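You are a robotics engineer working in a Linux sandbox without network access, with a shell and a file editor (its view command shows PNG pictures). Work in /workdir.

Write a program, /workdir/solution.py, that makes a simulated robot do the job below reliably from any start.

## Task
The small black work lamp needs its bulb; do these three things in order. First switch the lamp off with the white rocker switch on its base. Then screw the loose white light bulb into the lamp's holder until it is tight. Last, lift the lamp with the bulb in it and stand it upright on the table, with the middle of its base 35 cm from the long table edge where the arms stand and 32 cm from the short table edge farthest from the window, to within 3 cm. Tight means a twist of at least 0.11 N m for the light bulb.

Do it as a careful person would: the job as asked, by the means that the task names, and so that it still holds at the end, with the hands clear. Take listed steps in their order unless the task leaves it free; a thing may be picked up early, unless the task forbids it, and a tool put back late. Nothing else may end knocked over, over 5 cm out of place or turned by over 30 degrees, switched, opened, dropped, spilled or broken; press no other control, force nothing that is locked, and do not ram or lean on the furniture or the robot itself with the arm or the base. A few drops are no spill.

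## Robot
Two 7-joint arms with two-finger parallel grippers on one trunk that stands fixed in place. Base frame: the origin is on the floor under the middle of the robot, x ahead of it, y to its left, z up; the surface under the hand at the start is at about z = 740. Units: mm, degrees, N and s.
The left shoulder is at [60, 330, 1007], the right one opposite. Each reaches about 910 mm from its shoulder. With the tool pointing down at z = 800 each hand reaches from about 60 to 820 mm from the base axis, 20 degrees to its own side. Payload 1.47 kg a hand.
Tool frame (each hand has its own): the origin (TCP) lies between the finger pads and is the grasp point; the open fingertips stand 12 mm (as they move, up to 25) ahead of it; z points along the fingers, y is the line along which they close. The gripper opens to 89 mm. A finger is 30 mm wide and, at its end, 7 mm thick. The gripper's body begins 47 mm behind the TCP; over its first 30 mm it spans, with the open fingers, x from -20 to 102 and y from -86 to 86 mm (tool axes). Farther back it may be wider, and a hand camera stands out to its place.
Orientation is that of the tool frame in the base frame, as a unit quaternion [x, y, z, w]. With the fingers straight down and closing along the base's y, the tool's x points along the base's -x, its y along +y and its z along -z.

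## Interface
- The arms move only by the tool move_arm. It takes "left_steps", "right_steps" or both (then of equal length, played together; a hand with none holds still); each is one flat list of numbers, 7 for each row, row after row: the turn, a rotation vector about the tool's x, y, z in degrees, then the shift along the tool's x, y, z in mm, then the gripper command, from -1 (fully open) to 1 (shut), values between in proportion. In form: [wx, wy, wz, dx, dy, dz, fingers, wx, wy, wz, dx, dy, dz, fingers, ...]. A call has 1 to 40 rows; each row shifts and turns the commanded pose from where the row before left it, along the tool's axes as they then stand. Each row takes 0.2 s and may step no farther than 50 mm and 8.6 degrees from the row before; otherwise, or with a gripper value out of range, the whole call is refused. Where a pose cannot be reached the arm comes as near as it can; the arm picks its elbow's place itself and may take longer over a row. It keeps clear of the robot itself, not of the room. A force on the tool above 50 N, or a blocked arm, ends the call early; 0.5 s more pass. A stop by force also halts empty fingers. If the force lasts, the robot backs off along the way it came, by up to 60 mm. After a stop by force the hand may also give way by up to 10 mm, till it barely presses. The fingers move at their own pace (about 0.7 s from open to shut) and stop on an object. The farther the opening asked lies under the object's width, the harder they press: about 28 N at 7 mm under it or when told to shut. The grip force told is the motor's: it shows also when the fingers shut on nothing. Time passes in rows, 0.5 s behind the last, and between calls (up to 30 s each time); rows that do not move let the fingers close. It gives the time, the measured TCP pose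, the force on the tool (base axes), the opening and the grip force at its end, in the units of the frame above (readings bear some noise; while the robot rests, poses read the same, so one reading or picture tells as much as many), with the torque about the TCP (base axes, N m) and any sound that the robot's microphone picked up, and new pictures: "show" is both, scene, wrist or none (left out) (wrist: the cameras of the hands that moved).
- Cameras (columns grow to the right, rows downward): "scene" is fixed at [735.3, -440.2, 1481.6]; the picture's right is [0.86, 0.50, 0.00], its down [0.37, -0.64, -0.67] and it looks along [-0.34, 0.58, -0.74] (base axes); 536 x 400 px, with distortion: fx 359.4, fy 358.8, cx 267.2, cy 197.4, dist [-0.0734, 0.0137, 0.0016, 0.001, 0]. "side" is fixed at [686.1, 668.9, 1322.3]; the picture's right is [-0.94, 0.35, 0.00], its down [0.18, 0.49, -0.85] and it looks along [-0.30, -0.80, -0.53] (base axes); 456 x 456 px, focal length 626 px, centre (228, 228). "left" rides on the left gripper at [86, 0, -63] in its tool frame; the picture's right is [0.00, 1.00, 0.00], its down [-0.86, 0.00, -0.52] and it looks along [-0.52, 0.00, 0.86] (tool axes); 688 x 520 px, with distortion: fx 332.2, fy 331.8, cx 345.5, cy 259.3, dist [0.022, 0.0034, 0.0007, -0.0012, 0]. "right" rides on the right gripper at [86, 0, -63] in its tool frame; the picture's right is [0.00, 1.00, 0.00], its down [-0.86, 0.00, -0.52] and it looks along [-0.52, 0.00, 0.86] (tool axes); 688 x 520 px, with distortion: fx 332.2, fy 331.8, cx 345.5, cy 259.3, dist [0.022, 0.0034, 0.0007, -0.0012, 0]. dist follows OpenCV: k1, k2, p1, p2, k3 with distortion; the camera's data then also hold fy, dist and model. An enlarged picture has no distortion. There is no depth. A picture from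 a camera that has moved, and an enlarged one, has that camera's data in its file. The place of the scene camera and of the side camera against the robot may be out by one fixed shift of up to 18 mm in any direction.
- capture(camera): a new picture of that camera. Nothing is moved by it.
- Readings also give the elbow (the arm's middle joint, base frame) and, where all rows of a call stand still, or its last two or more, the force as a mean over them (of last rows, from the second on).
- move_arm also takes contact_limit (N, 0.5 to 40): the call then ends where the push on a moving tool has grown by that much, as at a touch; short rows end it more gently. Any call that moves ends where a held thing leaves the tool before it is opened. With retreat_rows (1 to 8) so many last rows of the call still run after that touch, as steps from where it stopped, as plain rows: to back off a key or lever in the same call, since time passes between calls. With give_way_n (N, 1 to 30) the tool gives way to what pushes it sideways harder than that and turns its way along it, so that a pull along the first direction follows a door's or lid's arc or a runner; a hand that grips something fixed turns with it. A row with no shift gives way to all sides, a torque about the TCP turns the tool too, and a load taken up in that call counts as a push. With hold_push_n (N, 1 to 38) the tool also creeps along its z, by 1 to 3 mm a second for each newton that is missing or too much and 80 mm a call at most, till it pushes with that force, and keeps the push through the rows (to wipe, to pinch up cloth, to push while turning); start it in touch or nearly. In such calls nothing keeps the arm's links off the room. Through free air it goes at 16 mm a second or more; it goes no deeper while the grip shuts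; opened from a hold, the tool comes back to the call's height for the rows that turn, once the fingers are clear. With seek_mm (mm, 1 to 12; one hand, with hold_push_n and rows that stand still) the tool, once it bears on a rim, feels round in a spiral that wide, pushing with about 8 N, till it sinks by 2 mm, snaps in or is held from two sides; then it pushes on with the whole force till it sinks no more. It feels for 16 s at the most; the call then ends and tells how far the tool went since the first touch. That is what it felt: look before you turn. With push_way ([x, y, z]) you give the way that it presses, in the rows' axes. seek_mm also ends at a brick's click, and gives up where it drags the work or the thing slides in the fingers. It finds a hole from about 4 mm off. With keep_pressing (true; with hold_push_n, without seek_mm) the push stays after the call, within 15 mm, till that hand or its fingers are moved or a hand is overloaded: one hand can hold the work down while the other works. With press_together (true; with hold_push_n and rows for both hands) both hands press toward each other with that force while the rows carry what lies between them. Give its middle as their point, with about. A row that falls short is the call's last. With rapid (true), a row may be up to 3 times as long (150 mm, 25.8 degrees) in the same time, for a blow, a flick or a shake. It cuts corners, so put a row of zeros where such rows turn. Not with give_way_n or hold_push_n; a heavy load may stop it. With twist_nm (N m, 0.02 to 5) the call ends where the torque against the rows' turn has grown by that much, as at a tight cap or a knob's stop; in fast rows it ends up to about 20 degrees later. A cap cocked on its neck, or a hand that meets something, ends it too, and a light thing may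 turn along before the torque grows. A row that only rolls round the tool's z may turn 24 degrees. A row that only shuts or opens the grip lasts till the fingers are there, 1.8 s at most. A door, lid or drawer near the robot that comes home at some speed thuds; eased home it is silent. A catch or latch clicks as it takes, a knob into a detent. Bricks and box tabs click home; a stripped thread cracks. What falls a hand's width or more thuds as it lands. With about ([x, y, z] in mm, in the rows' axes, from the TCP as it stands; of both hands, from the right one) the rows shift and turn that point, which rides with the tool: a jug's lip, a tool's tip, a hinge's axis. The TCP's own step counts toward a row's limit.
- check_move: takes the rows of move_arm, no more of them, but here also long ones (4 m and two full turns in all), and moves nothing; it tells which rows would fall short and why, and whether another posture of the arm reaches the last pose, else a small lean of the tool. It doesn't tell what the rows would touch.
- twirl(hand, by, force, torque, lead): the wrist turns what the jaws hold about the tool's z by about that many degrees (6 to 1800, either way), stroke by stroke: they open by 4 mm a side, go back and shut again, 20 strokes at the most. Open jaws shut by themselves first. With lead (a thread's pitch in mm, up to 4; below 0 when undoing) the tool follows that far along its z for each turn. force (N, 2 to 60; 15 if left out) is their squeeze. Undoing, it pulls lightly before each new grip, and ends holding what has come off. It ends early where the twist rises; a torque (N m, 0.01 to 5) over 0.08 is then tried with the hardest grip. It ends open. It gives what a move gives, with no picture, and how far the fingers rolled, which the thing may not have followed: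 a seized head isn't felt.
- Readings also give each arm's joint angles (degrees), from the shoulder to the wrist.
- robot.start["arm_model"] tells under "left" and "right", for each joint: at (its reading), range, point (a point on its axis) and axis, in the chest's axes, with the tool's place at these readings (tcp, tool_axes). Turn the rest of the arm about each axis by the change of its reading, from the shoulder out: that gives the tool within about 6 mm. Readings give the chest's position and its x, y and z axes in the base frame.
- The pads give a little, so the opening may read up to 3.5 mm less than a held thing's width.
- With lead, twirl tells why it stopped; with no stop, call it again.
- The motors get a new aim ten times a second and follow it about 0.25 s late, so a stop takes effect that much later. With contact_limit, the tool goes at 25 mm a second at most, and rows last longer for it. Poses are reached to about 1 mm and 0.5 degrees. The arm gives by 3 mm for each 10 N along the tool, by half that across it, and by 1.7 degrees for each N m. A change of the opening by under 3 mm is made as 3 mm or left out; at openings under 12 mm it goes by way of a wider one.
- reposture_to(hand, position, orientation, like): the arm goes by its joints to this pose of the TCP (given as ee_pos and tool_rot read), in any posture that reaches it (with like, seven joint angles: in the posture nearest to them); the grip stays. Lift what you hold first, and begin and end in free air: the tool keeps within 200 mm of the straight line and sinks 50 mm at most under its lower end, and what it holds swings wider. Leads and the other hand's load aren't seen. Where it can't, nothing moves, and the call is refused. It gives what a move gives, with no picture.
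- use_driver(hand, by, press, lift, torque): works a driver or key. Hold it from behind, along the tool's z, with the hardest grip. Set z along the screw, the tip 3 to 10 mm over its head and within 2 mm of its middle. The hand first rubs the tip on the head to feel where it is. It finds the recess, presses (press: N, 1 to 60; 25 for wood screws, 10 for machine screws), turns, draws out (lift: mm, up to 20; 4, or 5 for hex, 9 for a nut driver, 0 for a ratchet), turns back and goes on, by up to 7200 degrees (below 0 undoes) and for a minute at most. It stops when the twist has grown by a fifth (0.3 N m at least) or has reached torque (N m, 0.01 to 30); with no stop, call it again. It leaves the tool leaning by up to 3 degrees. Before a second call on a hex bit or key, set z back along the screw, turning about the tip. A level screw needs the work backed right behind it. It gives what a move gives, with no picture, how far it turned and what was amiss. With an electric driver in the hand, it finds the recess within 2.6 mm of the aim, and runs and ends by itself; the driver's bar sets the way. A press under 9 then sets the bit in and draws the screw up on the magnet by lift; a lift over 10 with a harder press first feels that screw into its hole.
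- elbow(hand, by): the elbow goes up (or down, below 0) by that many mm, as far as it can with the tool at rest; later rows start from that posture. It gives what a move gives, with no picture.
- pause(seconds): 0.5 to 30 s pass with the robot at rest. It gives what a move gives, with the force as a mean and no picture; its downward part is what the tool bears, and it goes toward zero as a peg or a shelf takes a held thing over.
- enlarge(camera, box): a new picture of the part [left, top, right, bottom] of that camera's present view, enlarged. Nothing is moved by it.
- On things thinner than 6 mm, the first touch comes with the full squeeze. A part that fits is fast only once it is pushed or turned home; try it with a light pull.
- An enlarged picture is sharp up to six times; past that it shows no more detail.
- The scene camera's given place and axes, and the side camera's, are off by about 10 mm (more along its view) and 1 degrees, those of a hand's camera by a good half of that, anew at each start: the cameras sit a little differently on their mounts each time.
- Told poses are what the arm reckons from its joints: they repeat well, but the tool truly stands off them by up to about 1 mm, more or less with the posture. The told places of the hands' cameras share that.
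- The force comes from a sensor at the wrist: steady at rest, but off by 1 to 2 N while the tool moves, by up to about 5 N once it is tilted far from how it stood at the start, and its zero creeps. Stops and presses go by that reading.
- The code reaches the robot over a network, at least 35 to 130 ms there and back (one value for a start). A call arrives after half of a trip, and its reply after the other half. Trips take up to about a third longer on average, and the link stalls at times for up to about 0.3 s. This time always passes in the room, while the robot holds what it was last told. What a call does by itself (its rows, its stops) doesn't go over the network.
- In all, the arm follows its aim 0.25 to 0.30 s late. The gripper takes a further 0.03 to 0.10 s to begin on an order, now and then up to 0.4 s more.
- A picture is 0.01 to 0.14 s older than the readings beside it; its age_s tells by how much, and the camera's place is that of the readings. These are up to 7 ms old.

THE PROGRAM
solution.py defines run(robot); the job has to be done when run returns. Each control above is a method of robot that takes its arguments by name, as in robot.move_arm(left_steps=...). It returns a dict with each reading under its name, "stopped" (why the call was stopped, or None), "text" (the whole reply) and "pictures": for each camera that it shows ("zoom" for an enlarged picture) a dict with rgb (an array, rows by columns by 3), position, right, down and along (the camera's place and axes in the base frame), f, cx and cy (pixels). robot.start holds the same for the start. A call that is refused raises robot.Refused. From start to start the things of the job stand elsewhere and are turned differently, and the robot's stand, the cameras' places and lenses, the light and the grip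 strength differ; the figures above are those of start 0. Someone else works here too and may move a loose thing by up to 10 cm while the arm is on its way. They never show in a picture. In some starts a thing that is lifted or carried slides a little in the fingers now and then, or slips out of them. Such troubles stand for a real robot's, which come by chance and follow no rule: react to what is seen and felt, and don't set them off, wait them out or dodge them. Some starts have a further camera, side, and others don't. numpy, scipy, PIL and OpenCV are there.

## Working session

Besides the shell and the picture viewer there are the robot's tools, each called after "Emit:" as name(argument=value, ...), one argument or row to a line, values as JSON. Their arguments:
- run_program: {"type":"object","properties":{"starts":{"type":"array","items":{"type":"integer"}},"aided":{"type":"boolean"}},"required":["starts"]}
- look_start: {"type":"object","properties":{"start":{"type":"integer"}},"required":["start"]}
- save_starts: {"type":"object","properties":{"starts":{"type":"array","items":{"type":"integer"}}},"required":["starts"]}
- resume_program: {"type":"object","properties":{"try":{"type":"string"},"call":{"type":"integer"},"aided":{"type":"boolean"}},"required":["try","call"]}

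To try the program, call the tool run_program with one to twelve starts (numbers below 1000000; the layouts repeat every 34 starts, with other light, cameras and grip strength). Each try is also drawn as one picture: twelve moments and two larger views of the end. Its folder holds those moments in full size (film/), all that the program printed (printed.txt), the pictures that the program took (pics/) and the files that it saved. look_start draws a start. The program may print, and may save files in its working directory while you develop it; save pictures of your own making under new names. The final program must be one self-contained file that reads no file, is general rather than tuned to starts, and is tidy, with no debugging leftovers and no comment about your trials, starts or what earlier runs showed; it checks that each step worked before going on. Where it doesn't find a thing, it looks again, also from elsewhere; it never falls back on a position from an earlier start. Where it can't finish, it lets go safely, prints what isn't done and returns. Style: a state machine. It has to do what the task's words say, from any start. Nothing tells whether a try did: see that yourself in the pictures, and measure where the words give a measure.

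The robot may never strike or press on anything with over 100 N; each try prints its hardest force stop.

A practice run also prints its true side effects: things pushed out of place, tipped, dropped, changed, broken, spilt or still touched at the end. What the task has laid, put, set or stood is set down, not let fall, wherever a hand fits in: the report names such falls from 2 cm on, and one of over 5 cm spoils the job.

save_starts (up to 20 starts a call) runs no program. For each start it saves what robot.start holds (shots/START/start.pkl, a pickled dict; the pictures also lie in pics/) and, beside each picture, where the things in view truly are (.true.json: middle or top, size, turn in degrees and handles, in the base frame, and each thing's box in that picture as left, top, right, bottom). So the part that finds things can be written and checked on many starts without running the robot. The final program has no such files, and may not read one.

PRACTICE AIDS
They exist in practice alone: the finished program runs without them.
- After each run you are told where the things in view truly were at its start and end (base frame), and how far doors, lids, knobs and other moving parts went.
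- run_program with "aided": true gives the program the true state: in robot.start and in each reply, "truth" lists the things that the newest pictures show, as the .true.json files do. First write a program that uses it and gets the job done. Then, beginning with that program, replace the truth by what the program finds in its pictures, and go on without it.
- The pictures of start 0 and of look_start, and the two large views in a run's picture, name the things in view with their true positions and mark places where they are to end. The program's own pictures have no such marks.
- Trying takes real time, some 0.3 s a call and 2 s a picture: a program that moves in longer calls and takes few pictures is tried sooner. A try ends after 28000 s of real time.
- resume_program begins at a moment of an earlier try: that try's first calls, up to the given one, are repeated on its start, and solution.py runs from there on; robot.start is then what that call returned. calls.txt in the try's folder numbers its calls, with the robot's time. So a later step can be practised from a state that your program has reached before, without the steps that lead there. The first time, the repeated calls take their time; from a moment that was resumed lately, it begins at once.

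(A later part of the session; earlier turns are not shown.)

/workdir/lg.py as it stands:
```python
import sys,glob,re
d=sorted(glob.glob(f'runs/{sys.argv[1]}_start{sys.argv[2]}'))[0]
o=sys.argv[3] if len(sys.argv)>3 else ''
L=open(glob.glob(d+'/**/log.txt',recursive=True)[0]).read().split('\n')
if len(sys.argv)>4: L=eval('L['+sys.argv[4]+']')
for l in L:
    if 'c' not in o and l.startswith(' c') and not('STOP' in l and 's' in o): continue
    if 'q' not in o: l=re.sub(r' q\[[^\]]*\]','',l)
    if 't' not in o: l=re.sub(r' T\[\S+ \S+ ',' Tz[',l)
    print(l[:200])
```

Emit:
run_program(
  starts=[2009,2108,9003,8014,6006,10007,20001,30012],
  aided=true,
)

```text
start 2009: the program ran to its end; ended at 437 s after 227 calls; force stops 0; side effects: stick was pushed out of place; picture: runs/026_start2009/film.png
truly, at the start (base frame, mm): lamp switch middle [577.0, 79.0, 758.0], turned to 10.0 degrees (shut -10.0, open 10.0); work lamp middle [599.0, 89.0, 790.0], turned -70.0 degrees; table corner top [630.0, -70.0, 740.0], turned -90.0 degrees; light bulb middle [600.0, -50.0, 792.0], turned -90.0 degrees; memory stick middle [627.0, -140.0, 744.0], turned -10.0 degrees; memory stick middle [627.0, -201.0, 744.0], turned 8.0 degrees; memory stick middle [635.0, -171.0, 744.0], turned -1.0 degrees; fan speed button middle [817.0, -64.0, 1073.0], slid to -0.0 (shut 0.0, open 2.0); reset button middle [822.0, -87.0, 1074.0], slid to -0.0 (shut 0.0, open 2.0); power button middle [821.0, -33.0, 1073.0], slid to -0.0 (shut 0.0, open 2.0); tester switch middle [662.0, -355.0, 771.0], turned to -10.0 degrees (shut -10.0, open 10.0); lamp plug middle [630.0, 234.0, 806.0], turned 0.0 degrees; lamp cord middle [557.0, 195.0, 746.0]; speed dial middle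 [664.0, -404.0, 777.0], turned to 0.0 degrees (shut 0.0, open 270.0)
truly, at the end (base frame, mm): lamp switch middle [603.0, -40.0, 758.0], turned to -10.0 degrees (shut -10.0, open 10.0); work lamp middle [628.0, -36.0, 790.0], turned -85.0 degrees; table corner top [630.0, -70.0, 740.0], turned -90.0 degrees; front spare board slot left latch middle [583.0, -610.0, 796.0], turned to 35.0 degrees (shut 0.0, open 35.0); rear spare board slot left latch middle [597.0, -615.0, 797.0], turned to 0.0 degrees (shut 0.0, open 35.0); speed dial middle [664.0, -404.0, 777.0], turned to 0.0 degrees (shut 0.0, open 270.0); processor middle [600.0, -515.0, 746.0], turned -82.0 degrees; chip tray middle [600.0, -515.0, 743.0], turned -82.0 degrees; tester switch middle [662.0, -355.0, 771.0], turned to -10.0 degrees (shut -10.0, open 10.0); block battery middle [675.0, -452.0, 753.0], turned -90.0 degrees; lamp plug middle [630.0, 234.0, 806.0], turned 0.0 degrees; fan tester middle [675.0, -402.0, 758.0], turned -90.0 degrees; memory module middle [597.0, -685.0, 804.0], turned -90.0 degrees; coin cell clip middle [663.0, -631.0, 793.0], turned to 0.0 degrees (shut 0.0, open 35.0); coin cell middle [675.0, -631.0, 790.0], turned -90.0 degrees; socket plate middle [650.0, -685.0, 792.0], turned to -0.0 degrees (shut 0.0, open 110.0)
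truly, parts that move: lamp switch turns from -10 (shut) to 10 (open) degrees: 10 at the start, -10 to 10 on the way, -10 at the end; fan speed button slides from 0 (shut) to 2 (open) mm: -0 at the start, -0 to -0 on the way, -0 at the end; reset button slides from 0 (shut) to 2 (open) mm: -0 at the start, -0 to -0 on the way, -0 at the end; power button slides from 0 (shut) to 2 (open) mm: -0 at the start, -0 to -0 on the way, -0 at the end; tester switch turns from -10 (shut) to 10 (open) degrees: -10 at the start, -10 to -10 on the way, -10 at the end; speed dial turns from 0 (shut) to 270 (open) degrees: 0 at the start, 0 to 0 on the way, 0 at the end; bit case lid turns from 0 (shut) to 150 (open) degrees: -0 at the start, -0 to -0 on the way, -0 at the end; socket plate turns from 0 (shut) to 110 (open) degrees: -0 at the start, -0 to -0 on the way, -0 at the end
insert_bulb: the right hand did not get there (injected: the held thing left the tool)
The job is done.

start 2108: the program ran to its end; ended at 555 s after 283 calls; force stops 0; side effects: none; picture: runs/026_start2108/film.png
truly, at the start (base frame, mm): lamp switch middle [586.0, 141.0, 758.0], turned to 10.0 degrees (shut -10.0, open 10.0); work lamp middle [564.0, 130.0, 790.0], turned 112.0 degrees; table corner top [580.0, -70.0, 740.0], turned -90.0 degrees; lamp plug middle [580.0, 234.0, 806.0], turned 0.0 degrees; lamp cord middle [570.0, 170.0, 749.0]; light bulb middle [550.0, -50.0, 792.0], turned -90.0 degrees; fan speed button middle [767.0, -64.0, 1073.0], slid to -0.0 (shut 0.0, open 2.0); reset button middle [772.0, -87.0, 1074.0], slid to -0.0 (shut 0.0, open 2.0); bit case lid middle [699.0, 236.0, 759.0], turned to -0.0 degrees (shut 0.0, open 150.0); power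 button middle [771.0, -33.0, 1073.0], slid to -0.0 (shut 0.0, open 2.0); bit case middle [698.0, 236.0, 748.0], turned -50.0 degrees; memory stick middle [577.0, -140.0, 744.0], turned -10.0 degrees; memory stick middle [585.0, -171.0, 744.0], turned -1.0 degrees; memory stick middle [577.0, -201.0, 744.0], turned 8.0 degrees
truly, at the end (base frame, mm): lamp switch middle [562.0, -18.0, 758.0], turned to -10.0 degrees (shut -10.0, open 10.0); work lamp middle [581.0, -34.0, 790.0], turned -136.0 degrees; table corner top [580.0, -70.0, 740.0], turned -90.0 degrees; speed dial middle [614.0, -404.0, 777.0], turned to 0.0 degrees (shut 0.0, open 270.0); front spare board slot left latch middle [533.0, -610.0, 796.0], turned to 35.0 degrees (shut 0.0, open 35.0); rear spare board slot left latch middle [547.0, -615.0, 797.0], turned to 0.0 degrees (shut 0.0, open 35.0); processor middle [550.0, -515.0, 746.0], turned -82.0 degrees; tester switch middle [612.0, -355.0, 771.0], turned to -10.0 degrees (shut -10.0, open 10.0); chip tray middle [550.0, -515.0, 743.0], turned -82.0 degrees; block battery middle [625.0, -452.0, 753.0], turned -90.0 degrees; fan tester middle [625.0, -402.0, 758.0], turned -90.0 degrees; lamp plug middle [580.0, 234.0, 806.0], turned 0.0 degrees; coin cell clip middle [613.0, -631.0, 793.0], turned to 0.0 degrees (shut 0.0, open 35.0); memory module middle [547.0, -685.0, 804.0], turned -90.0 degrees; coin cell middle [625.0, -631.0, 790.0], turned -90.0 degrees; socket plate middle [600.0, -685.0, 792.0], turned to -0.0 degrees (shut 0.0, open 110.0)
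truly, parts that move: lamp switch turns from -10 (shut) to 10 (open) degrees: 10 at the start, -10 to 10 on the way, -10 at the end; fan speed button slides from 0 (shut) to 2 (open) mm: -0 at the start, -0 to -0 on the way, -0 at the end; reset button slides from 0 (shut) to 2 (open) mm: -0 at the start, -0 to -0 on the way, -0 at the end; bit case lid turns from 0 (shut) to 150 (open) degrees: -0 at the start, -0 to -0 on the way, -0 at the end; power button slides from 0 (shut) to 2 (open) mm: -0 at the start, -0 to -0 on the way, -0 at the end; tester switch turns from -10 (shut) to 10 (open) degrees: -10 at the start, -10 to -10 on the way, -10 at the end; speed dial turns from 0 (shut) to 270 (open) degrees: 0 at the start, 0 to 0 on the way, 0 at the end; case fan rotor turns from 0 (shut) to 360 (open) degrees: -0 at the start, -0 to -0 on the way, -0 at the end
insert_bulb: the right hand did not get there (injected: the held thing left the tool)
The job is done.

start 9003: the program ran to its end; ended at 485 s after 254 calls; force stops 0; side effects: none; picture: runs/026_start9003/film.png
truly, at the start (base frame, mm): lamp switch middle [539.0, 155.0, 758.0], turned to 10.0 degrees (shut -10.0, open 10.0); work lamp middle [544.0, 131.0, 790.0], turned -173.0 degrees; table corner top [530.0, -70.0, 740.0], turned -90.0 degrees; light bulb middle [500.0, -50.0, 792.0], turned -90.0 degrees; fan speed button middle [717.0, -64.0, 1073.0], slid to -0.0 (shut 0.0, open 2.0); reset button middle [722.0, -87.0, 1074.0], slid to -0.0 (shut 0.0, open 2.0); power button middle [721.0, -33.0, 1073.0], slid to -0.0 (shut 0.0, open 2.0); lamp plug middle [530.0, 234.0, 806.0], turned 0.0 degrees; memory stick middle [527.0, -140.0, 744.0], turned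 -10.0 degrees; memory stick middle [535.0, -171.0, 744.0], turned -1.0 degrees; memory stick middle [527.0, -201.0, 744.0], turned 8.0 degrees; lamp cord middle [520.0, 181.0, 746.0]; tester switch middle [562.0, -355.0, 771.0], turned to -10.0 degrees (shut -10.0, open 10.0); bit case lid middle [649.0, 236.0, 759.0], turned to -0.0 degrees (shut 0.0, open 150.0); front radiator rotor middle [834.0, -141.0, 941.0], turned to -0.0 degrees (shut 0.0, open 360.0); speed dial middle [564.0, -404.0, 777.0], turned to 0.0 degrees (shut 0.0, open 270.0)
truly, at the end (base frame, mm): lamp switch middle [511.0, -18.0, 758.0], turned to -10.0 degrees (shut -10.0, open 10.0); work lamp middle [529.0, -35.0, 790.0], turned -138.0 degrees; table corner top [530.0, -70.0, 740.0], turned -90.0 degrees; speed dial middle [564.0, -404.0, 777.0], turned to 0.0 degrees (shut 0.0, open 270.0); tester switch middle [562.0, -355.0, 771.0], turned to -10.0 degrees (shut -10.0, open 10.0); processor middle [500.0, -515.0, 746.0], turned -82.0 degrees; block battery middle [575.0, -452.0, 753.0], turned -90.0 degrees; fan tester middle [575.0, -402.0, 758.0], turned -90.0 degrees; chip tray middle [500.0, -515.0, 743.0], turned -82.0 degrees; lamp plug middle [530.0, 234.0, 806.0], turned 0.0 degrees; memory module middle [497.0, -685.0, 804.0], turned -90.0 degrees; socket plate middle [550.0, -685.0, 792.0], turned to -0.0 degrees (shut 0.0, open 110.0); spare mainboard middle [555.0, -685.0, 803.0], turned -90.0 degrees; mainboard box middle [555.0, -685.0, 762.0], turned -90.0 degrees; standoff middle [712.0, -514.0, 757.0], turned 38.0 degrees; memory stick middle [527.0, -201.0, 744.0], turned 8.0 degrees
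truly, parts that move: lamp switch turns from -10 (shut) to 10 (open) degrees: 10 at the start, -10 to 10 on the way, -10 at the end; fan speed button slides from 0 (shut) to 2 (open) mm: -0 at the start, -0 to -0 on the way, -0 at the end; reset button slides from 0 (shut) to 2 (open) mm: -0 at the start, -0 to -0 on the way, -0 at the end; power button slides from 0 (shut) to 2 (open) mm: -0 at the start, -0 to -0 on the way, -0 at the end; tester switch turns from -10 (shut) to 10 (open) degrees: -10 at the start, -10 to -10 on the way, -10 at the end; bit case lid turns from 0 (shut) to 150 (open) degrees: -0 at the start, -0 to -0 on the way, -0 at the end; front radiator rotor turns from 0 (shut) to 360 (open) degrees: -0 at the start, -0 to -0 on the way, -0 at the end; speed dial turns from 0 (shut) to 270 (open) degrees: 0 at the start, 0 to 0 on the way, 0 at the end
pick_bulb: the right hand did not get there (injected: the held thing left the tool)
The job is done.

start 8014: the program ran to its end; ended at 517 s after 256 calls; force stops 0; side effects: none; picture: runs/026_start8014/film.png
truly, at the start (base frame, mm): lamp switch middle [550.0, 104.0, 758.0], turned to 10.0 degrees (shut -10.0, open 10.0); work lamp middle [574.0, 97.0, 790.0], turned -111.0 degrees; table corner top [630.0, -70.0, 740.0], turned -90.0 degrees; lamp plug middle [630.0, 234.0, 806.0], turned 0.0 degrees; lamp cord middle [566.0, 216.0, 747.0]; light bulb middle [600.0, -50.0, 792.0], turned -90.0 degrees; memory stick middle [627.0, -140.0, 744.0], turned -10.0 degrees; memory stick middle [627.0, -201.0, 744.0], turned 8.0 degrees; memory stick middle [635.0, -171.0, 744.0], turned -1.0 degrees; fan speed button middle [817.0, -64.0, 1073.0], slid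 to -0.0 (shut 0.0, open 2.0); power button middle [821.0, -33.0, 1073.0], slid to -0.0 (shut 0.0, open 2.0); reset button middle [822.0, -87.0, 1074.0], slid to -0.0 (shut 0.0, open 2.0)
truly, at the end (base frame, mm): lamp switch middle [607.0, -25.0, 758.0], turned to -10.0 degrees (shut -10.0, open 10.0); work lamp middle [630.0, -35.0, 790.0], turned -118.0 degrees; table corner top [630.0, -70.0, 740.0], turned -90.0 degrees; front spare board slot left latch middle [583.0, -610.0, 796.0], turned to 35.0 degrees (shut 0.0, open 35.0); rear spare board slot left latch middle [597.0, -615.0, 797.0], turned to 0.0 degrees (shut 0.0, open 35.0); speed dial middle [664.0, -404.0, 777.0], turned to 0.0 degrees (shut 0.0, open 270.0); processor middle [600.0, -515.0, 746.0], turned -82.0 degrees; chip tray middle [600.0, -515.0, 743.0], turned -82.0 degrees; tester switch middle [662.0, -355.0, 771.0], turned to -10.0 degrees (shut -10.0, open 10.0); block battery middle [675.0, -452.0, 753.0], turned -90.0 degrees; lamp plug middle [630.0, 234.0, 806.0], turned 0.0 degrees; fan tester middle [675.0, -402.0, 758.0], turned -90.0 degrees; memory module middle [597.0, -685.0, 804.0], turned -90.0 degrees; coin cell clip middle [663.0, -631.0, 793.0], turned to 0.0 degrees (shut 0.0, open 35.0); coin cell middle [675.0, -631.0, 790.0], turned -90.0 degrees; socket plate middle [650.0, -685.0, 792.0], turned to -0.0 degrees (shut 0.0, open 110.0)
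truly, parts that move: lamp switch turns from -10 (shut) to 10 (open) degrees: 10 at the start, -10 to 10 on the way, -10 at the end; fan speed button slides from 0 (shut) to 2 (open) mm: -0 at the start, -0 to -0 on the way, -0 at the end; power button slides from 0 (shut) to 2 (open) mm: -0 at the start, -0 to -0 on the way, -0 at the end; reset button slides from 0 (shut) to 2 (open) mm: -0 at the start, -0 to -0 on the way, -0 at the end; bit case lid turns from 0 (shut) to 150 (open) degrees: -0 at the start, -0 to -0 on the way, -0 at the end; tester switch turns from -10 (shut) to 10 (open) degrees: -10 at the start, -10 to -10 on the way, -10 at the end; speed dial turns from 0 (shut) to 270 (open) degrees: 0 at the start, 0 to 0 on the way, 0 at the end; socket plate turns from 0 (shut) to 110 (open) degrees: -0 at the start, -0 to -0 on the way, -0 at the end
reach_bulb: the left hand did not get there (stopped in row 8 (left hand): the force on the tool changed by as much as was asked; the commanded pose now lies on the row's line, as far along as the tool got)
lift_lamp: the lamp is not where it was expected
The job is done.

start 6006: the program ran to its end; ended at 656 s after 360 calls; force stops 0; side effects: none; picture: runs/026_start6006/film.png
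truly, at the start (base frame, mm): lamp switch middle [627.0, 24.0, 758.0], turned to 10.0 degrees (shut -10.0, open 10.0); work lamp middle [638.0, 2.0, 790.0], turned -159.0 degrees; table corner top [580.0, -120.0, 740.0], turned -90.0 degrees; lamp plug middle [580.0, 184.0, 806.0], turned 0.0 degrees; lamp cord middle [596.0, 94.0, 746.0]; light bulb middle [550.0, -100.0, 792.0], turned -90.0 degrees; power button middle [771.0, -83.0, 1073.0], slid to -0.0 (shut 0.0, open 2.0); bit case lid middle [698.0, 186.0, 759.0], turned to -0.0 degrees (shut 0.0, open 150.0); fan speed button middle [767.0, -113.0, 1073.0], slid to -0.0 (shut 0.0, open 2.0); bit case middle [698.0, 186.0, 748.0], turned -50.0 degrees; reset button middle [772.0, -137.0, 1074.0], slid to -0.0 (shut 0.0, open 2.0); memory stick middle [577.0, -190.0, 744.0], turned -10.0 degrees; memory stick middle [585.0, -220.0, 744.0], turned -1.0 degrees; memory stick middle [577.0, -251.0, 744.0], turned 8.0 degrees
truly, at the end (base frame, mm): lamp switch middle [564.0, -66.0, 758.0], turned to -10.0 degrees (shut -10.0, open 10.0); work lamp middle [582.0, -83.0, 790.0], turned -138.0 degrees; table corner top [580.0, -120.0, 740.0], turned -90.0 degrees; memory stick middle [577.0, -251.0, 744.0], turned 8.0 degrees; lamp plug middle [580.0, 184.0, 806.0], turned 0.0 degrees; coin cell clip middle [613.0, -681.0, 793.0], turned to 0.0 degrees (shut 0.0, open 35.0); coin cell middle [625.0, -681.0, 790.0], turned -90.0 degrees; memory module middle [547.0, -735.0, 804.0], turned -90.0 degrees; memory stick middle [585.0, -220.0, 744.0], turned -1.0 degrees; memory stick middle [577.0, -190.0, 744.0], turned -10.0 degrees; light bulb middle [582.0, -83.0, 868.0], turned -70.0 degrees; socket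 plate middle [600.0, -735.0, 792.0], turned to -0.0 degrees (shut 0.0, open 110.0); front radiator screw middle [828.0, -232.0, 989.0], turned to 720.0 degrees (shut 720.0, open 0.0); spare mainboard middle [605.0, -735.0, 803.0], turned -90.0 degrees; reset button middle [772.0, -137.0, 1074.0], slid to -0.0 (shut 0.0, open 2.0); lever catch middle [579.0, -773.0, 795.0], slid to 0.0 (shut 0.0, open 8.0)
truly, parts that move: lamp switch turns from -10 (shut) to 10 (open) degrees: 10 at the start, -10 to 10 on the way, -10 at the end; power button slides from 0 (shut) to 2 (open) mm: -0 at the start, -0 to -0 on the way, -0 at the end; bit case lid turns from 0 (shut) to 150 (open) degrees: -0 at the start, -0 to -0 on the way, -0 at the end; fan speed button slides from 0 (shut) to 2 (open) mm: -0 at the start, -0 to -0 on the way, -0 at the end; reset button slides from 0 (shut) to 2 (open) mm: -0 at the start, -0 to -0 on the way, -0 at the end; front radiator screw turns from 720 (shut) to 0 (open) degrees: 720 at the start, 720 to 720 on the way, 720 at the end; tester switch turns from -10 (shut) to 10 (open) degrees: -10 at the start, -10 to -10 on the way, -10 at the end; front radiator rotor turns from 0 (shut) to 360 (open) degrees: -0 at the start, -0 to -0 on the way, -0 at the end
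lift_lamp: the lamp slid in the fingers
lift_lamp: the lamp slid in the fingers
carry_lamp: the lamp slid in the fingers
lift_lamp: the lamp slid in the fingers
The job is done.

start 10007: the program ran to its end; ended at 378 s after 191 calls; force stops 0; side effects: none; picture: runs/026_start10007/film.png
truly, at the start (base frame, mm): lamp switch middle [619.0, 91.0, 758.0], turned to 10.0 degrees (shut -10.0, open 10.0); work lamp middle [598.0, 104.0, 790.0], turned 54.0 degrees; table corner top [580.0, -20.0, 740.0], turned -90.0 degrees; lamp plug middle [580.0, 284.0, 806.0], turned 0.0 degrees; lamp cord middle [557.0, 149.0, 747.0]; light bulb middle [550.0, 0.0, 792.0], turned -90.0 degrees; memory stick middle [577.0, -151.0, 744.0], turned 8.0 degrees; bit case lid middle [698.0, 286.0, 759.0], turned to -0.0 degrees (shut 0.0, open 150.0); memory stick middle [577.0, -90.0, 744.0], turned -10.0 degrees; power button middle [771.0, 17.0, 1073.0], slid to -0.0 (shut 0.0, open 2.0); memory stick middle [585.0, -120.0, 744.0], turned -1.0 degrees; bit case middle [698.0, 286.0, 748.0], turned -50.0 degrees; reset button middle [772.0, -37.0, 1074.0], slid to -0.0 (shut 0.0, open 2.0); fan speed button middle [767.0, -13.0, 1073.0], slid to -0.0 (shut 0.0, open 2.0); tester switch middle [612.0, -305.0, 771.0], turned to -10.0 degrees (shut -10.0, open 10.0)
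truly, at the end (base frame, mm): lamp switch middle [568.0, 5.0, 758.0], turned to -10.0 degrees (shut -10.0, open 10.0); work lamp middle [583.0, 24.0, 790.0], turned -42.0 degrees; table corner top [580.0, -20.0, 740.0], turned -90.0 degrees; front spare board slot left latch middle [533.0, -560.0, 796.0], turned to 35.0 degrees (shut 0.0, open 35.0); rear spare board slot left latch middle [547.0, -565.0, 797.0], turned to 0.0 degrees (shut 0.0, open 35.0); processor middle [550.0, -465.0, 746.0], turned -82.0 degrees; lamp plug middle [580.0, 284.0, 806.0], turned 0.0 degrees; chip tray middle [550.0, -465.0, 743.0], turned -82.0 degrees; speed dial middle [614.0, -354.0, 777.0], turned to 0.0 degrees (shut 0.0, open 270.0); memory module middle [547.0, -635.0, 804.0], turned -90.0 degrees; coin cell clip middle [613.0, -581.0, 793.0], turned to 0.0 degrees (shut 0.0, open 35.0); coin cell middle [625.0, -581.0, 790.0], turned -90.0 degrees; block battery middle [625.0, -401.0, 753.0], turned -90.0 degrees; tester switch middle [612.0, -305.0, 771.0], turned to -10.0 degrees (shut -10.0, open 10.0); socket plate middle [600.0, -635.0, 792.0], turned to -0.0 degrees (shut 0.0, open 110.0); fan tester middle [625.0, -352.0, 758.0], turned -90.0 degrees
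truly, parts that move: lamp switch turns from -10 (shut) to 10 (open) degrees: 10 at the start, -10 to 10 on the way, -10 at the end; bit case lid turns from 0 (shut) to 150 (open) degrees: -0 at the start, -0 to -0 on the way, -0 at the end; power button slides from 0 (shut) to 2 (open) mm: -0 at the start, -0 to -0 on the way, -0 at the end; reset button slides from 0 (shut) to 2 (open) mm: -0 at the start, -0 to -0 on the way, -0 at the end; fan speed button slides from 0 (shut) to 2 (open) mm: -0 at the start, -0 to -0 on the way, -0 at the end; tester switch turns from -10 (shut) to 10 (open) degrees: -10 at the start, -10 to -10 on the way, -10 at the end; front radiator screw turns from 720 (shut) to 0 (open) degrees: 720 at the start, 720 to 720 on the way, 720 at the end; speed dial turns from 0 (shut) to 270 (open) degrees: 0 at the start, 0 to 0 on the way, 0 at the end
The job is done.

start 20001: the program ran to its end; ended at 414 s after 235 calls; force stops 0; side effects: none; picture: runs/026_start20001/film.png
truly, at the start (base frame, mm): lamp switch middle [645.0, 2.0, 758.0], turned to 10.0 degrees (shut -10.0, open 10.0); work lamp middle [643.0, 26.0, 790.0], turned 0.0 degrees; table corner top [580.0, -70.0, 740.0], turned -90.0 degrees; lamp plug middle [580.0, 234.0, 806.0], turned 0.0 degrees; lamp cord middle [554.0, 105.0, 746.0]; light bulb middle [550.0, -50.0, 792.0], turned -90.0 degrees; fan speed button middle [767.0, -63.0, 1073.0], slid to -0.0 (shut 0.0, open 2.0); reset button middle [772.0, -87.0, 1074.0], slid to -0.0 (shut 0.0, open 2.0); power button middle [771.0, -33.0, 1073.0], slid to -0.0 (shut 0.0, open 2.0); bit case lid middle [698.0, 236.0, 759.0], turned to -0.0 degrees (shut 0.0, open 150.0); memory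 stick middle [577.0, -140.0, 744.0], turned -10.0 degrees; memory stick middle [577.0, -201.0, 744.0], turned 8.0 degrees; memory stick middle [585.0, -170.0, 744.0], turned -1.0 degrees; bit case middle [698.0, 236.0, 748.0], turned -50.0 degrees
truly, at the end (base frame, mm): lamp switch middle [556.0, -38.0, 758.0], turned to -10.0 degrees (shut -10.0, open 10.0); work lamp middle [580.0, -35.0, 790.0], turned -87.0 degrees; table corner top [580.0, -70.0, 740.0], turned -90.0 degrees; speed dial middle [614.0, -404.0, 777.0], turned to 0.0 degrees (shut 0.0, open 270.0); front spare board slot left latch middle [533.0, -610.0, 796.0], turned to 35.0 degrees (shut 0.0, open 35.0); rear spare board slot left latch middle [547.0, -615.0, 797.0], turned to 0.0 degrees (shut 0.0, open 35.0); processor middle [550.0, -515.0, 746.0], turned -82.0 degrees; tester switch middle [612.0, -355.0, 771.0], turned to -10.0 degrees (shut -10.0, open 10.0); chip tray middle [550.0, -515.0, 743.0], turned -82.0 degrees; block battery middle [625.0, -451.0, 753.0], turned -90.0 degrees; fan tester middle [625.0, -402.0, 758.0], turned -90.0 degrees; lamp plug middle [580.0, 234.0, 806.0], turned 0.0 degrees; coin cell clip middle [613.0, -631.0, 793.0], turned to 0.0 degrees (shut 0.0, open 35.0); memory module middle [547.0, -685.0, 804.0], turned -90.0 degrees; coin cell middle [625.0, -631.0, 790.0], turned -90.0 degrees; socket plate middle [600.0, -685.0, 792.0], turned to -0.0 degrees (shut 0.0, open 110.0)
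truly, parts that move: lamp switch turns from -10 (shut) to 10 (open) degrees: 10 at the start, -10 to 10 on the way, -10 at the end; fan speed button slides from 0 (shut) to 2 (open) mm: -0 at the start, -0 to -0 on the way, -0 at the end; reset button slides from 0 (shut) to 2 (open) mm: -0 at the start, -0 to -0 on the way, -0 at the end; power button slides from 0 (shut) to 2 (open) mm: -0 at the start, -0 to -0 on the way, -0 at the end; bit case lid turns from 0 (shut) to 150 (open) degrees: -0 at the start, -0 to -0 on the way, -0 at the end; front radiator screw turns from 720 (shut) to 0 (open) degrees: 720 at the start, 720 to 720 on the way, 720 at the end; tester switch turns from -10 (shut) to 10 (open) degrees: -10 at the start, -10 to -10 on the way, -10 at the end; speed dial turns from 0 (shut) to 270 (open) degrees: 0 at the start, 0 to 0 on the way, 0 at the end
The job is done.

start 30012: the program ran to its end; ended at 325 s after 164 calls; force stops 0; side effects: none; picture: runs/026_start30012/film.png
truly, at the start (base frame, mm): lamp switch middle [550.0, 104.0, 758.0], turned to 10.0 degrees (shut -10.0, open 10.0); work lamp middle [574.0, 97.0, 790.0], turned -111.0 degrees; table corner top [630.0, -70.0, 740.0], turned -90.0 degrees; lamp plug middle [630.0, 234.0, 806.0], turned 0.0 degrees; lamp cord middle [566.0, 216.0, 747.0]; light bulb middle [600.0, -50.0, 792.0], turned -90.0 degrees; fan speed button middle [817.0, -64.0, 1073.0], slid to -0.0 (shut 0.0, open 2.0); reset button middle [822.0, -87.0, 1074.0], slid to -0.0 (shut 0.0, open 2.0); power button middle [821.0, -33.0, 1073.0], slid to -0.0 (shut 0.0, open 2.0)
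truly, at the end (base frame, mm): lamp switch middle [608.0, -26.0, 758.0], turned to -10.0 degrees (shut -10.0, open 10.0); work lamp middle [631.0, -35.0, 790.0], turned -116.0 degrees; table corner top [630.0, -70.0, 740.0], turned -90.0 degrees; front spare board slot left latch middle [583.0, -610.0, 796.0], turned to 35.0 degrees (shut 0.0, open 35.0); rear spare board slot left latch middle [597.0, -615.0, 797.0], turned to 0.0 degrees (shut 0.0, open 35.0); speed dial middle [664.0, -404.0, 777.0], turned to 0.0 degrees (shut 0.0, open 270.0); processor middle [600.0, -515.0, 746.0], turned -82.0 degrees; chip tray middle [600.0, -515.0, 743.0], turned -82.0 degrees; tester switch middle [662.0, -355.0, 771.0], turned to -10.0 degrees (shut -10.0, open 10.0); lamp plug middle [630.0, 234.0, 806.0], turned 0.0 degrees; block battery middle [675.0, -452.0, 753.0], turned -90.0 degrees; fan tester middle [675.0, -402.0, 758.0], turned -90.0 degrees; memory module middle [597.0, -685.0, 804.0], turned -90.0 degrees; coin cell clip middle [663.0, -631.0, 793.0], turned to 0.0 degrees (shut 0.0, open 35.0); coin cell middle [675.0, -631.0, 790.0], turned -90.0 degrees; socket plate middle [650.0, -685.0, 792.0], turned to -0.0 degrees (shut 0.0, open 110.0)
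truly, parts that move: lamp switch turns from -10 (shut) to 10 (open) degrees: 10 at the start, -10 to 10 on the way, -10 at the end; fan speed button slides from 0 (shut) to 2 (open) mm: -0 at the start, -0 to -0 on the way, -0 at the end; reset button slides from 0 (shut) to 2 (open) mm: -0 at the start, -0 to -0 on the way, -0 at the end; power button slides from 0 (shut) to 2 (open) mm: -0 at the start, -0 to -0 on the way, -0 at the end; bit case lid turns from 0 (shut) to 150 (open) degrees: -0 at the start, -0 to -0 on the way, -0 at the end; tester switch turns from -10 (shut) to 10 (open) degrees: -10 at the start, -10 to -10 on the way, -10 at the end; speed dial turns from 0 (shut) to 270 (open) degrees: 0 at the start, 0 to 0 on the way, 0 at the end; socket plate turns from 0 (shut) to 110 (open) degrees: -0 at the start, -0 to -0 on the way, -0 at the end
The job is done.
```

```bash
cd /workdir; python dg.py 026; python lg.py 026 6006 c | sed -n '/== lift_lamp/,$p' | grep -v "^  option\|TRUTH light" | cut -c1-150 | head -120
```

```text
026 2009(L3) str6/727 rel717.0 H153.7 walk3/-8.0 tilt1 unw -42 -43 car4 rock -0.77 0.29 1.42 0.20 0.25 like .84 .38 .96 .81 low finB0.16 carL0.75 F10
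      !! INJECT slip
      !! insert_bulb: the right hand did not get there (injected: the held thing left the tool)
      !! awkward left [18 42 18 68 -24 88 -32]
026 2108(L0) str9/738 rel719.0 H153.5 walk5/-16.0 tilt1 unw 137 138 car8 rock -0.61 0.36 0.50 0.36 0.29 0.24 like .85 .37 .97 .77 low finB0.17 insB0.17 F10
      !! INJECT slip
      !! insert_bulb: the right hand did not get there (injected: the held thing left the tool)
026 6006(L22) str14/766 rel718.0 H153.9 walk11/-45.0 tilt1 unw 46 car4 rock -1.39 0.38 0.43 0.36 0.28 0.28 0.30 0.30 like .91 .33 .98 .85 low finB0.27 lifL0.39 F10
      !! lift_lamp: the lamp slid in the fingers
      !! lift_lamp: the lamp slid in the fingers
      !! INJECT slip
      !! carry_lamp: the lamp slid in the fingers
      !! lift_lamp: the lamp slid in the fingers
026 8014(L24) str7/727 rel719.0 H154.0 walk5/-6.0 tilt1 unw -2 -2 6 car4 rock -1.39 0.23 1.14 0.25 1.30 0.22 0.19 like .86 .39 .96 .78 low finB0.19 lifL0.25 F9
      !! INJECT moved1
      !! reach_bulb: the left hand did not get there (stopped in row 8 (left hand): the force on the tool changed by
      !! INJECT moved2
      !! lift_lamp: the lamp is not where it was expected
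026 9003(L27) str8/712 rel715.0 H153.4 walk0/0.0 tilt2 unw 62 61 car5 rock -0.77 0.32 0.76 0.25 0.28 like .87 .25 .99 .76 low finB0.08 griB0.69 F11
      !! INJECT slip
      !! pick_bulb: the right hand did not get there (injected: the held thing left the tool)
026 10007(L11) str7/730 rel716.0 H152.6 walk5/-12.0 tilt1 unw -166 car4 rock -1.38 0.31 0.41 0.30 like .85 .26 .98 .93 low finB0.2 carL0.66 F11
      !! awkward left [16 43 18 67 -21 90 -25]
026 20001(L9) str12/725 rel714.0 H153.7 walk5/-11.0 tilt0 unw -112 car4 rock -0.52 0.39 0.39 0.20 like .82 .18 .96 .66 low finB0.32 griB0.58 F10
026 30012(L24) str6/724 rel718.0 H153.7 walk2/-4.0 tilt1 unw -2 car4 rock -1.35 0.34 0.26 0.26 like .88 .38 .96 .79 low finB0.2 insL0.76 F10
== lift_lamp cpu58 mem340
 c259 move_ r n9 t398 [408.9 -94.4 1050.6] F[-0.7 0.6 -0.2] Tz[-0.020] w88.8 
 c260 move_ r n13 t401 [466.2 -439.4 1051.8] F[-0.6 0.4 0.0] Tz[-0.010] w88.8 
 c261 move_ l n2 t402 [465.6 439.1 1050.1] F[-0.1 0.7 0.3] Tz[-0.020] w88.8 
 c262 repos l n0 t405 [423.7 121.0 1050.1] F[0.2 1.1 0.5] Tz[-0.170] w88.8 
 c263 move_ l n4 t406 [531.7 59.4 1001.4] F[-0.2 1.1 1.2] Tz[-0.150] w72.2 
 c264 move_ l n40 conta=12.00 t415 [556.2 44.0 826.2] F[-0.1 0.7 0.9] Tz[-0.110] w72.2 
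 c265 move_ l n2 conta=12.00 t416 [555.7 44.0 815.9] F[0.0 0.4 0.7] Tz[-0.080] w72.2 
  fit LAMP [629.6 10.3 740.8] ax[0.9 -0.4] sup0.75/150 pic 41
  fit BULB [629.2 10.9 892.0] ax[2.0 -1.2] sup0.68/77 pic 41
  height 151.2
 c267 move_ l n17 conta=12.00 t421 [630.9 10.3 818.5] F[0.3 0.8 0.6] Tz[-0.140] w72.2 
 c268 move_ l n1 t422 [630.5 10.3 819.5] F[0.1 0.4 0.7] Tz[-0.150] w36.3 
 c269 move_ l n6 t424 [630.1 10.0 860.1] F[0.0 0.9 -5.3] Tz[-0.150] w38.9 
  TRUTH work lamp [623.0, 14.0, 804.0] yaw -180.0 tilt 0
  fit LAMP [630.4 9.5 771.9] ax[1.3 0.9] sup0.42/133 pic 42
  fit LAMP [627.4 15.5 769.3] ax[5.0 -4.9] sup0.39/127 pic 42
!! lift_lamp: the lamp slid in the fingers
== recover cpu63 mem340
== set_lamp_down cpu63 mem340
 c271 move_ l n26 conta=10.00 t430 [630.3 9.8 846.5] F[0.8 -0.2 -2.1] Tz[-0.090] w38.9 STOP stopped in row 12 (left hand): the force on the tool chang
  TRUTH work lamp [623.0, 14.0, 790.0] yaw -180.0 tilt 0
 c272 move_ l n1 t431 [630.3 9.8 846.6] F[-0.2 0.7 0.7] Tz[-0.120] w72.2 
 c273 move_ l n17 conta=12.00 t435 [556.5 41.4 846.7] F[0.2 0.7 0.3] Tz[-0.130] w72.2 
== inspect_lamp cpu63 mem340
 c274 move_ l n9 t438 [423.0 117.7 1049.4] F[0.0 0.6 0.9] Tz[-0.100] w72.2 
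 c275 move_ l n13 t441 [466.7 439.0 1050.9] F[0.2 0.9 0.3] Tz[-0.130] w72.2 
 c276 move_ r n15 t445 [587.9 52.0 961.5] F[-0.6 0.1 -0.1] Tz[0.000] w88.8 
 c277 move_ r n12 conta=12.00 t449 [588.9 51.2 908.6] F[-0.9 0.1 -0.5] Tz[0.010] w88.8 
  fit LAMP [623.5 15.5 739.9] ax[0.2 0.1] sup0.90/182 pic 44
  fit BULB [623.7 16.1 893.4] ax[0.3 0.0] sup0.90/89 pic 44
  height 153.4
  rocker [89.00 0.36]
== lift_lamp cpu64 mem340
 c280 move_ r n9 t453 [400.3 -84.6 1050.4] F[-0.7 0.4 -0.1] Tz[-0.010] w88.8 
 c281 move_ r n13 t456 [466.3 -438.1 1049.8] F[-0.2 0.3 -0.4] Tz[0.000] w88.8 
 c282 move_ l n9 t459 [527.7 152.4 1005.5] F[-0.1 0.7 0.7] Tz[-0.130] w72.2 
 c283 move_ l n40 conta=12.00 t467 [549.3 46.2 910.2] F[0.2 0.6 0.7] Tz[-0.100] w72.2 
 c284 move_ l n19 conta=12.00 t472 [549.6 45.7 816.0] F[-0.2 0.9 0.5] Tz[-0.130] w72.2 
  fit LAMP [621.5 13.8 741.1] ax[0.9 -0.3] sup0.79/150 pic 45
  fit BULB [621.3 14.4 892.4] ax[1.6 -1.0] sup0.73/71 pic 45
  height 151.3
 c286 move_ l n16 conta=12.00 t476 [623.5 15.8 817.6] F[-0.1 0.5 0.7] Tz[-0.080] w72.2 
 c287 move_ l n1 t478 [623.6 15.8 818.0] F[-2.1 -0.1 0.8] Tz[-0.110] w36.3 
  TRUTH work lamp [624.0, 16.0, 790.0] yaw -179.0 tilt 0
 c288 move_ l n6 t480 [623.6 16.1 860.0] F[-0.3 0.8 -5.4] Tz[-0.120] w35.9 
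  TRUTH work lamp [625.0, 16.0, 806.0] yaw -175.0 tilt 0
  fit LAMP [627.1 13.8 786.8] ax[-0.6 1.1] sup0.42/97 pic 46
  fit LAMP [617.4 15.9 787.5] ax[6.9 0.1] sup0.50/107 pic 46
!! lift_lamp: the lamp slid in the fingers
== recover cpu68 mem342
== set_lamp_down cpu68 mem342
 c290 move_ l n25 conta=10.00 t485 [625.1 15.4 844.2] F[0.0 0.3 -2.8] Tz[-0.080] w35.9 STOP stopped in row 13 (left hand): the force on the tool chang
  TRUTH work lamp [626.0, 15.0, 790.0] yaw -174.0 tilt 0
 c291 move_ l n1 t486 [624.3 15.4 844.1] F[0.2 0.7 0.6] Tz[-0.120] w71.8 
 c292 move_ l n17 conta=12.00 t490 [549.1 45.2 844.2] F[0.2 0.6 0.5] Tz[-0.100] w71.8 
== inspect_lamp cpu68 mem342
 c293 move_ l n8 t493 [423.3 118.8 1051.4] F[-0.3 0.7 0.5] Tz[-0.090] w71.8 
 c294 move_ l n13 t497 [467.7 439.1 1051.2] F[0.2 0.9 0.9] Tz[-0.110] w71.8 
 c295 move_ r n15 t500 [566.5 30.9 961.9] F[-0.6 0.2 -0.8] Tz[-0.020] w88.8 
 c296 move_ r n12 conta=12.00 t503 [567.3 31.0 909.1] F[-0.4 0.4 -0.5] Tz[-0.020] w88.8 
  fit LAMP [626.0 16.7 739.7] ax[-0.0 0.2] sup0.93/174 pic 48
  fit BULB [625.6 17.2 893.2] ax[0.3 0.0] sup0.91/89 pic 48
  height 153.5
  rocker [94.00 0.28]
== lift_lamp cpu69 mem342
 c299 move_ r n9 t508 [402.1 -86.0 1050.6] F[-0.7 0.3 -0.2] Tz[-0.020] w88.8 
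 c300 move_ r n13 t511 [464.5 -438.8 1052.0] F[-0.5 0.0 -0.7] Tz[0.010] w88.8 
 c301 move_ l n9 t513 [527.7 150.0 1005.3] F[0.0 0.7 -0.1] Tz[-0.130] w71.8 
 c302 move_ l n40 conta=12.00 t522 [548.9 43.2 910.4] F[0.2 0.8 0.7] Tz[-0.140] w71.8 
 c303 move_ l n19 conta=12.00 t526 [548.7 42.8 816.7] F[0.4 0.5 1.0] Tz[-0.110] w71.8 
  fit LAMP [625.1 15.0 740.9] ax[0.8 0.1] sup0.77/148 pic 49
  fit BULB [623.7 16.2 891.7] ax[5.7 -2.1] sup0.71/96 pic 49
  height 151.0
 c305 move_ l n17 conta=12.00 t531 [625.7 15.9 817.8] F[-0.5 0.6 0.7] Tz[-0.080] w71.8 
 c306 move_ l n1 t532 [624.1 14.7 818.6] F[0.0 0.4 0.8] Tz[-0.080] w71.8 
 c307 move_ l n1 t533 [624.3 15.1 818.5] F[0.0 0.7 1.5] Tz[-0.080] w36.3 
 c308 move_ l n6 t534 [623.5 15.7 860.2] F[-0.1 0.6 -5.7] Tz[-0.100] w36.3 
  TRUTH work lamp [625.0, 15.0, 832.0] yaw -175.0 tilt 0
  fit LAMP [625.6 14.1 782.8] ax[0.4 0.2] sup0.83/105 pic 50
== carry_lamp cpu71 mem350
!! INJECT slip
 c310 move_ l n8 conta=3.50 t540 [619.5 3.7 861.3] F[-0.6 -1.0 0.6] Tz[-0.130] w43.7 STOP injected: the held thing left the tool
  TRUTH work lamp [623.0, 2.0, 791.0] yaw -166.0 tilt 1
  fit LAMP [620.2 2.6 787.3] ax[-0.7 0.6] sup0.55/131 pic 51
  fit LAMP [607.5 4.5 783.8] ax[8.2 -1.5] sup0.51/131 pic 51
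!! carry_lamp: the lamp slid in the fingers
== recover cpu74 mem350
== set_lamp_down cpu74 mem350
 c312 move_ l n26 conta=10.00 t544 [619.6 2.8 860.4] F[-0.7 -0.5 0.4] Tz[-0.170] w43.3 STOP stopped in row 6 (left hand): the force on the tool change
 c313 move_ l n1 t545 [619.4 4.1 860.2] F[-0.1 0.4 0.7] Tz[-0.070] w71.8 
  TRUTH work lamp [623.0, 1.0, 790.0] yaw -166.0 tilt 0
 c314 move_ l n17 conta=12.00 t549 [539.6 12.6 860.4] F[-0.1 0.8 0.8] Tz[-0.130] w71.8 
== inspect_lamp cpu74 mem350
 c315 move_ l n16 conta=12.00 t554 [559.4 3.8 908.1] F[0.5 0.0 0.5] Tz[-0.010] w88.4 
  fit LAMP [622.4 2.1 740.1] ax[-0.2 -0.2] sup0.88/171 pic 53
  fit BULB [621.1 1.8 893.7] ax[-0.5 -0.1] sup0.93/89 pic 53
  height 153.6
  rocker [103.00 0.28]
== lift_lamp cpu76 mem350
 c318 move_ l n8 t558 [411.7 101.5 1050.6] F[0.0 0.4 0.6] Tz[-0.020] w88.4 
 c319 move_ l n13 t561 [466.5 438.8 1049.9] F[0.1 0.3 0.1] Tz[-0.010] w88.4 
 c320 move_ r n5 t562 [492.9 -273.6 968.4] F[-0.4 0.1 -0.4] Tz[0.010] w72.2 
 c321 move_ r n40 conta=12.00 t571 [521.4 -109.0 884.5] F[-0.8 -0.3 0.2] Tz[0.060] w72.2 
 c322 move_ r n32 conta=12.00 t578 [543.3 22.0 818.3] F[-0.6 -0.6 0.2] Tz[0.100] w72.2 
  fit LAMP [622.8 3.5 738.8] ax[0.3 -0.5] sup0.82/153 pic 54
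  fit BULB [621.1 2.7 890.2] ax[1.8 -0.9] sup0.85/73 pic 54
  height 151.4
 c324 move_ r n17 conta=12.00 t583 [622.5 0.9 817.1] F[-0.6 -0.5 -0.3] Tz[0.090] w72.2 
 c325 move_ r n1 t584 [622.6 2.3 818.6] F[-0.9 -0.4 0.1] Tz[0.080] w72.2 
 c326 move_ r n1 t585 [622.6 1.9 818.5] F[-0.6 -1.2 0.0] Tz[0.070] w36.3 
 c327 move_ r n6 t587 [621.7 2.4 860.7] F[-0.8 -0.2 -5.9] Tz[0.040] w37.4 
  TRUTH work lamp [622.0, 2.0, 805.0] yaw -170.0 tilt 0
  fit LAMP [621.8 -5.6 789.0] ax[0.3 -0.4] sup0.47/104 pic 55
  fit LAMP [615.5 10.8 774.0] ax[4.7 -5.1] sup0.45/115 pic 55
!! lift_lamp: the lamp slid in the fingers
== recover cpu80 mem359
== set_lamp_down cpu80 mem359
 c329 move_ r n26 conta=10.00 t592 [622.3 3.1 846.2] F[-1.5 -0.5 -2.7] Tz[0.070] w37.4 STOP stopped in row 12 (right hand): the force on the tool chan
  TRUTH work lamp [623.0, 3.0, 790.0] yaw -170.0 tilt 0
```

```bash
cd /workdir && python lg.py 026 2009 | grep -n "TRUTH other\|INJECT\|== pick\|TRUTH light" | head -20; python lg.py 026 8014 c | sed -n '/INJECT moved1/,/== study_lamp/p' | cut -c1-170 | head -30; python lg.py 026 8014 c | sed -n '/INJECT moved2/,/== study_lamp/p' | cut -c1-170 | head -20
```

```text
4:  TRUTH light bulb [600.0, -50.0, 792.0] yaw -90.0 tilt 0
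47:== pick_bulb cpu31 mem327
50:  TRUTH light bulb [600.0, -50.0, 918.0] yaw -90.0 tilt 1
52:  TRUTH light bulb [601.0, -50.0, 919.0] yaw -90.0 tilt 0
55:!! INJECT slip
56:  TRUTH light bulb [609.0, -118.0, 762.0] yaw -41.0 tilt 79
89:== pick_bulb cpu54 mem391
92:  TRUTH light bulb [610.0, -120.0, 761.0] yaw -42.0 tilt 79
93:  TRUTH light bulb [610.0, -117.0, 930.0] yaw -49.0 tilt 77
97:  TRUTH light bulb [599.0, 88.0, 921.0] yaw -72.0 tilt 0
99:  TRUTH light bulb [599.0, 88.0, 920.0] yaw -72.0 tilt 1
102:  TRUTH light bulb [599.0, 88.0, 899.0] yaw -72.0 tilt 0
106:  TRUTH light bulb [599.0, 89.0, 900.0] yaw -72.0 tilt 1
110:  TRUTH light bulb [598.0, 89.0, 900.0] yaw -72.0 tilt 0
117:  TRUTH light bulb [599.0, 89.0, 875.0] yaw -72.0 tilt 0
130:  TRUTH light bulb [601.0, 89.0, 874.0] yaw 167.0 tilt 1
132:  TRUTH light bulb [599.0, 89.0, 874.0] yaw 167.0 tilt 0
139:  TRUTH light bulb [600.0, 89.0, 873.0] yaw 47.0 tilt 0
146:  TRUTH light bulb [600.0, 89.0, 871.0] yaw -72.0 tilt 0
153:  TRUTH light bulb [600.0, 89.0, 870.0] yaw 168.0 tilt 0
!! INJECT moved1
== reach_bulb cpu41 mem334
 c66 move_ r n10 t132 [383.7 -61.0 1049.9] F[0.2 0.0 0.0] Tz[0.000] w71.6 
 c67 move_ r n13 t136 [467.0 -439.1 1050.4] F[-0.1 0.1 -0.5] Tz[-0.020] w71.6 
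 c68 move_ l n2 t137 [465.8 438.0 1049.5] F[-0.2 0.1 -0.4] Tz[-0.020] w88.8 
 c69 repos l n0 t139 [430.3 131.5 1050.2] F[0.1 0.2 -0.4] Tz[0.000] w88.8 
 c70 move_ l n5 t141 [544.6 71.7 960.3] F[-0.1 0.1 -0.2] Tz[-0.020] w72.0 
 c71 move_ l n12 conta=12.00 t143 [547.9 72.3 941.0] F[-0.1 -1.4 1.0] Tz[-0.020] w72.4 STOP stopped in row 8 (left hand): the force on the tool changed by as much as was 
!! reach_bulb: the left hand did not get there (stopped in row 8 (left hand): the force on the tool changed by as much as was asked; the commanded pose now lies on the ro
== recover cpu43 mem334
 c72 move_ l n6 t144 [431.5 134.2 1049.6] F[0.3 -0.5 -0.5] Tz[-0.020] w72.4 
 c73 move_ l n9 t147 [465.6 439.4 1049.2] F[0.1 -0.2 0.1] Tz[0.010] w72.4 
== survey cpu43 mem334
 c74 move_ l n21 t152 [289.7 199.4 1073.5] F[-0.2 0.2 -0.2] Tz[0.010] w88.8 
  option left lean5 side360 cam180 None gaps [217 150 322] cpu43
 c76 move_ r n2 t154 [464.5 -439.2 1050.2] F[0.0 -0.1 -0.2] Tz[0.000] w71.6 
 c77 repos r n0 t161 [425.5 -123.5 1050.2] F[-0.2 -0.3 -0.2] Tz[0.000] w71.6 
 c78 move_ r n5 t163 [289.7 -200.2 1075.0] F[-0.1 -0.3 -0.4] Tz[-0.010] w88.4 
  option right lean5 side360 cam180 None gaps [217 150 322] cpu43
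 c80 move_ l n3 t164 [399.3 240.2 1074.8] F[-0.4 -0.1 -0.3] Tz[-0.010] w88.8 
  option left lean14 side180 cam180 None gaps [262 150 320] cpu44
 c82 move_ r n3 t166 [400.0 -239.5 1075.1] F[-0.4 0.4 -0.5] Tz[-0.020] w88.4 
  option right lean14 side180 cam180 None gaps [260 150 320] cpu45
 c84 move_ l n4 t169 [480.8 149.6 1075.9] F[-0.2 0.5 -0.3] Tz[-0.050] w88.8 
  option left lean22 side180 cam180 None gaps [234 104 318] cpu45
 c86 move_ r n3 t171 [479.7 -150.2 1074.6] F[-0.2 0.1 -0.5] Tz[-0.020] w88.4 
  option right lean22 side180 cam180 None gaps [257 150 318] cpu46
  place [572.0 96.0 740.0] 0.84
  place [580.0 96.0 740.0] 0.75
== study_lamp cpu47 mem364
!! INJECT moved2
== lift_lamp cpu67 mem379
 c193 move_ l n32 conta=12.00 t377 [435.7 100.6 819.0] F[-0.6 0.3 -0.5] Tz[-0.100] w71.6 
  option left lean55 side180 cam180 None gaps [75 0 25] cpu68
  fit LAMP [517.2 90.7 726.8] ax[2.4 -2.1] sup0.25/150 pic 49
  fit LAMP [512.5 87.7 726.3] ax[4.1 -0.1] sup0.30/155 pic 49
!! lift_lamp: the lamp is not where it was expected
== recover cpu72 mem382
 c195 move_ l n7 t383 [418.6 111.3 1049.7] F[-0.8 0.1 -0.3] Tz[-0.060] w71.6 
 c196 move_ l n13 t386 [466.0 438.2 1050.2] F[0.2 0.0 -0.8] Tz[-0.070] w71.6 
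== survey cpu72 mem382
 c197 move_ l n11 t389 [300.4 169.6 1076.0] F[0.0 0.2 0.1] Tz[0.020] w88.8 
  option left lean15 side360 cam180 None gaps [226 136 320] cpu72
 c199 move_ r n2 t391 [465.6 -437.8 1050.0] F[-0.5 -0.8 -0.2] Tz[0.000] w88.4 
 c200 repos r n0 t397 [409.1 -97.0 1049.7] F[-0.4 -0.9 -0.3] Tz[-0.040] w88.4 
 c201 move_ r n5 t399 [300.4 -170.6 1075.2] F[-0.5 -1.0 -0.3] Tz[-0.040] w88.4 
  option right lean15 side360 cam180 None gaps [223 150 320] cpu73
 c203 move_ l n4 t401 [450.5 159.9 1074.5] F[-0.1 -0.4 -0.2] Tz[0.000] w88.8 
  option left lean8 side180 cam180 None gaps [242 101 321] cpu74
 c205 move_ r n4 t404 [450.0 -160.5 1075.2] F[-0.3 -0.8 -0.1] Tz[0.010] w88.4 
```

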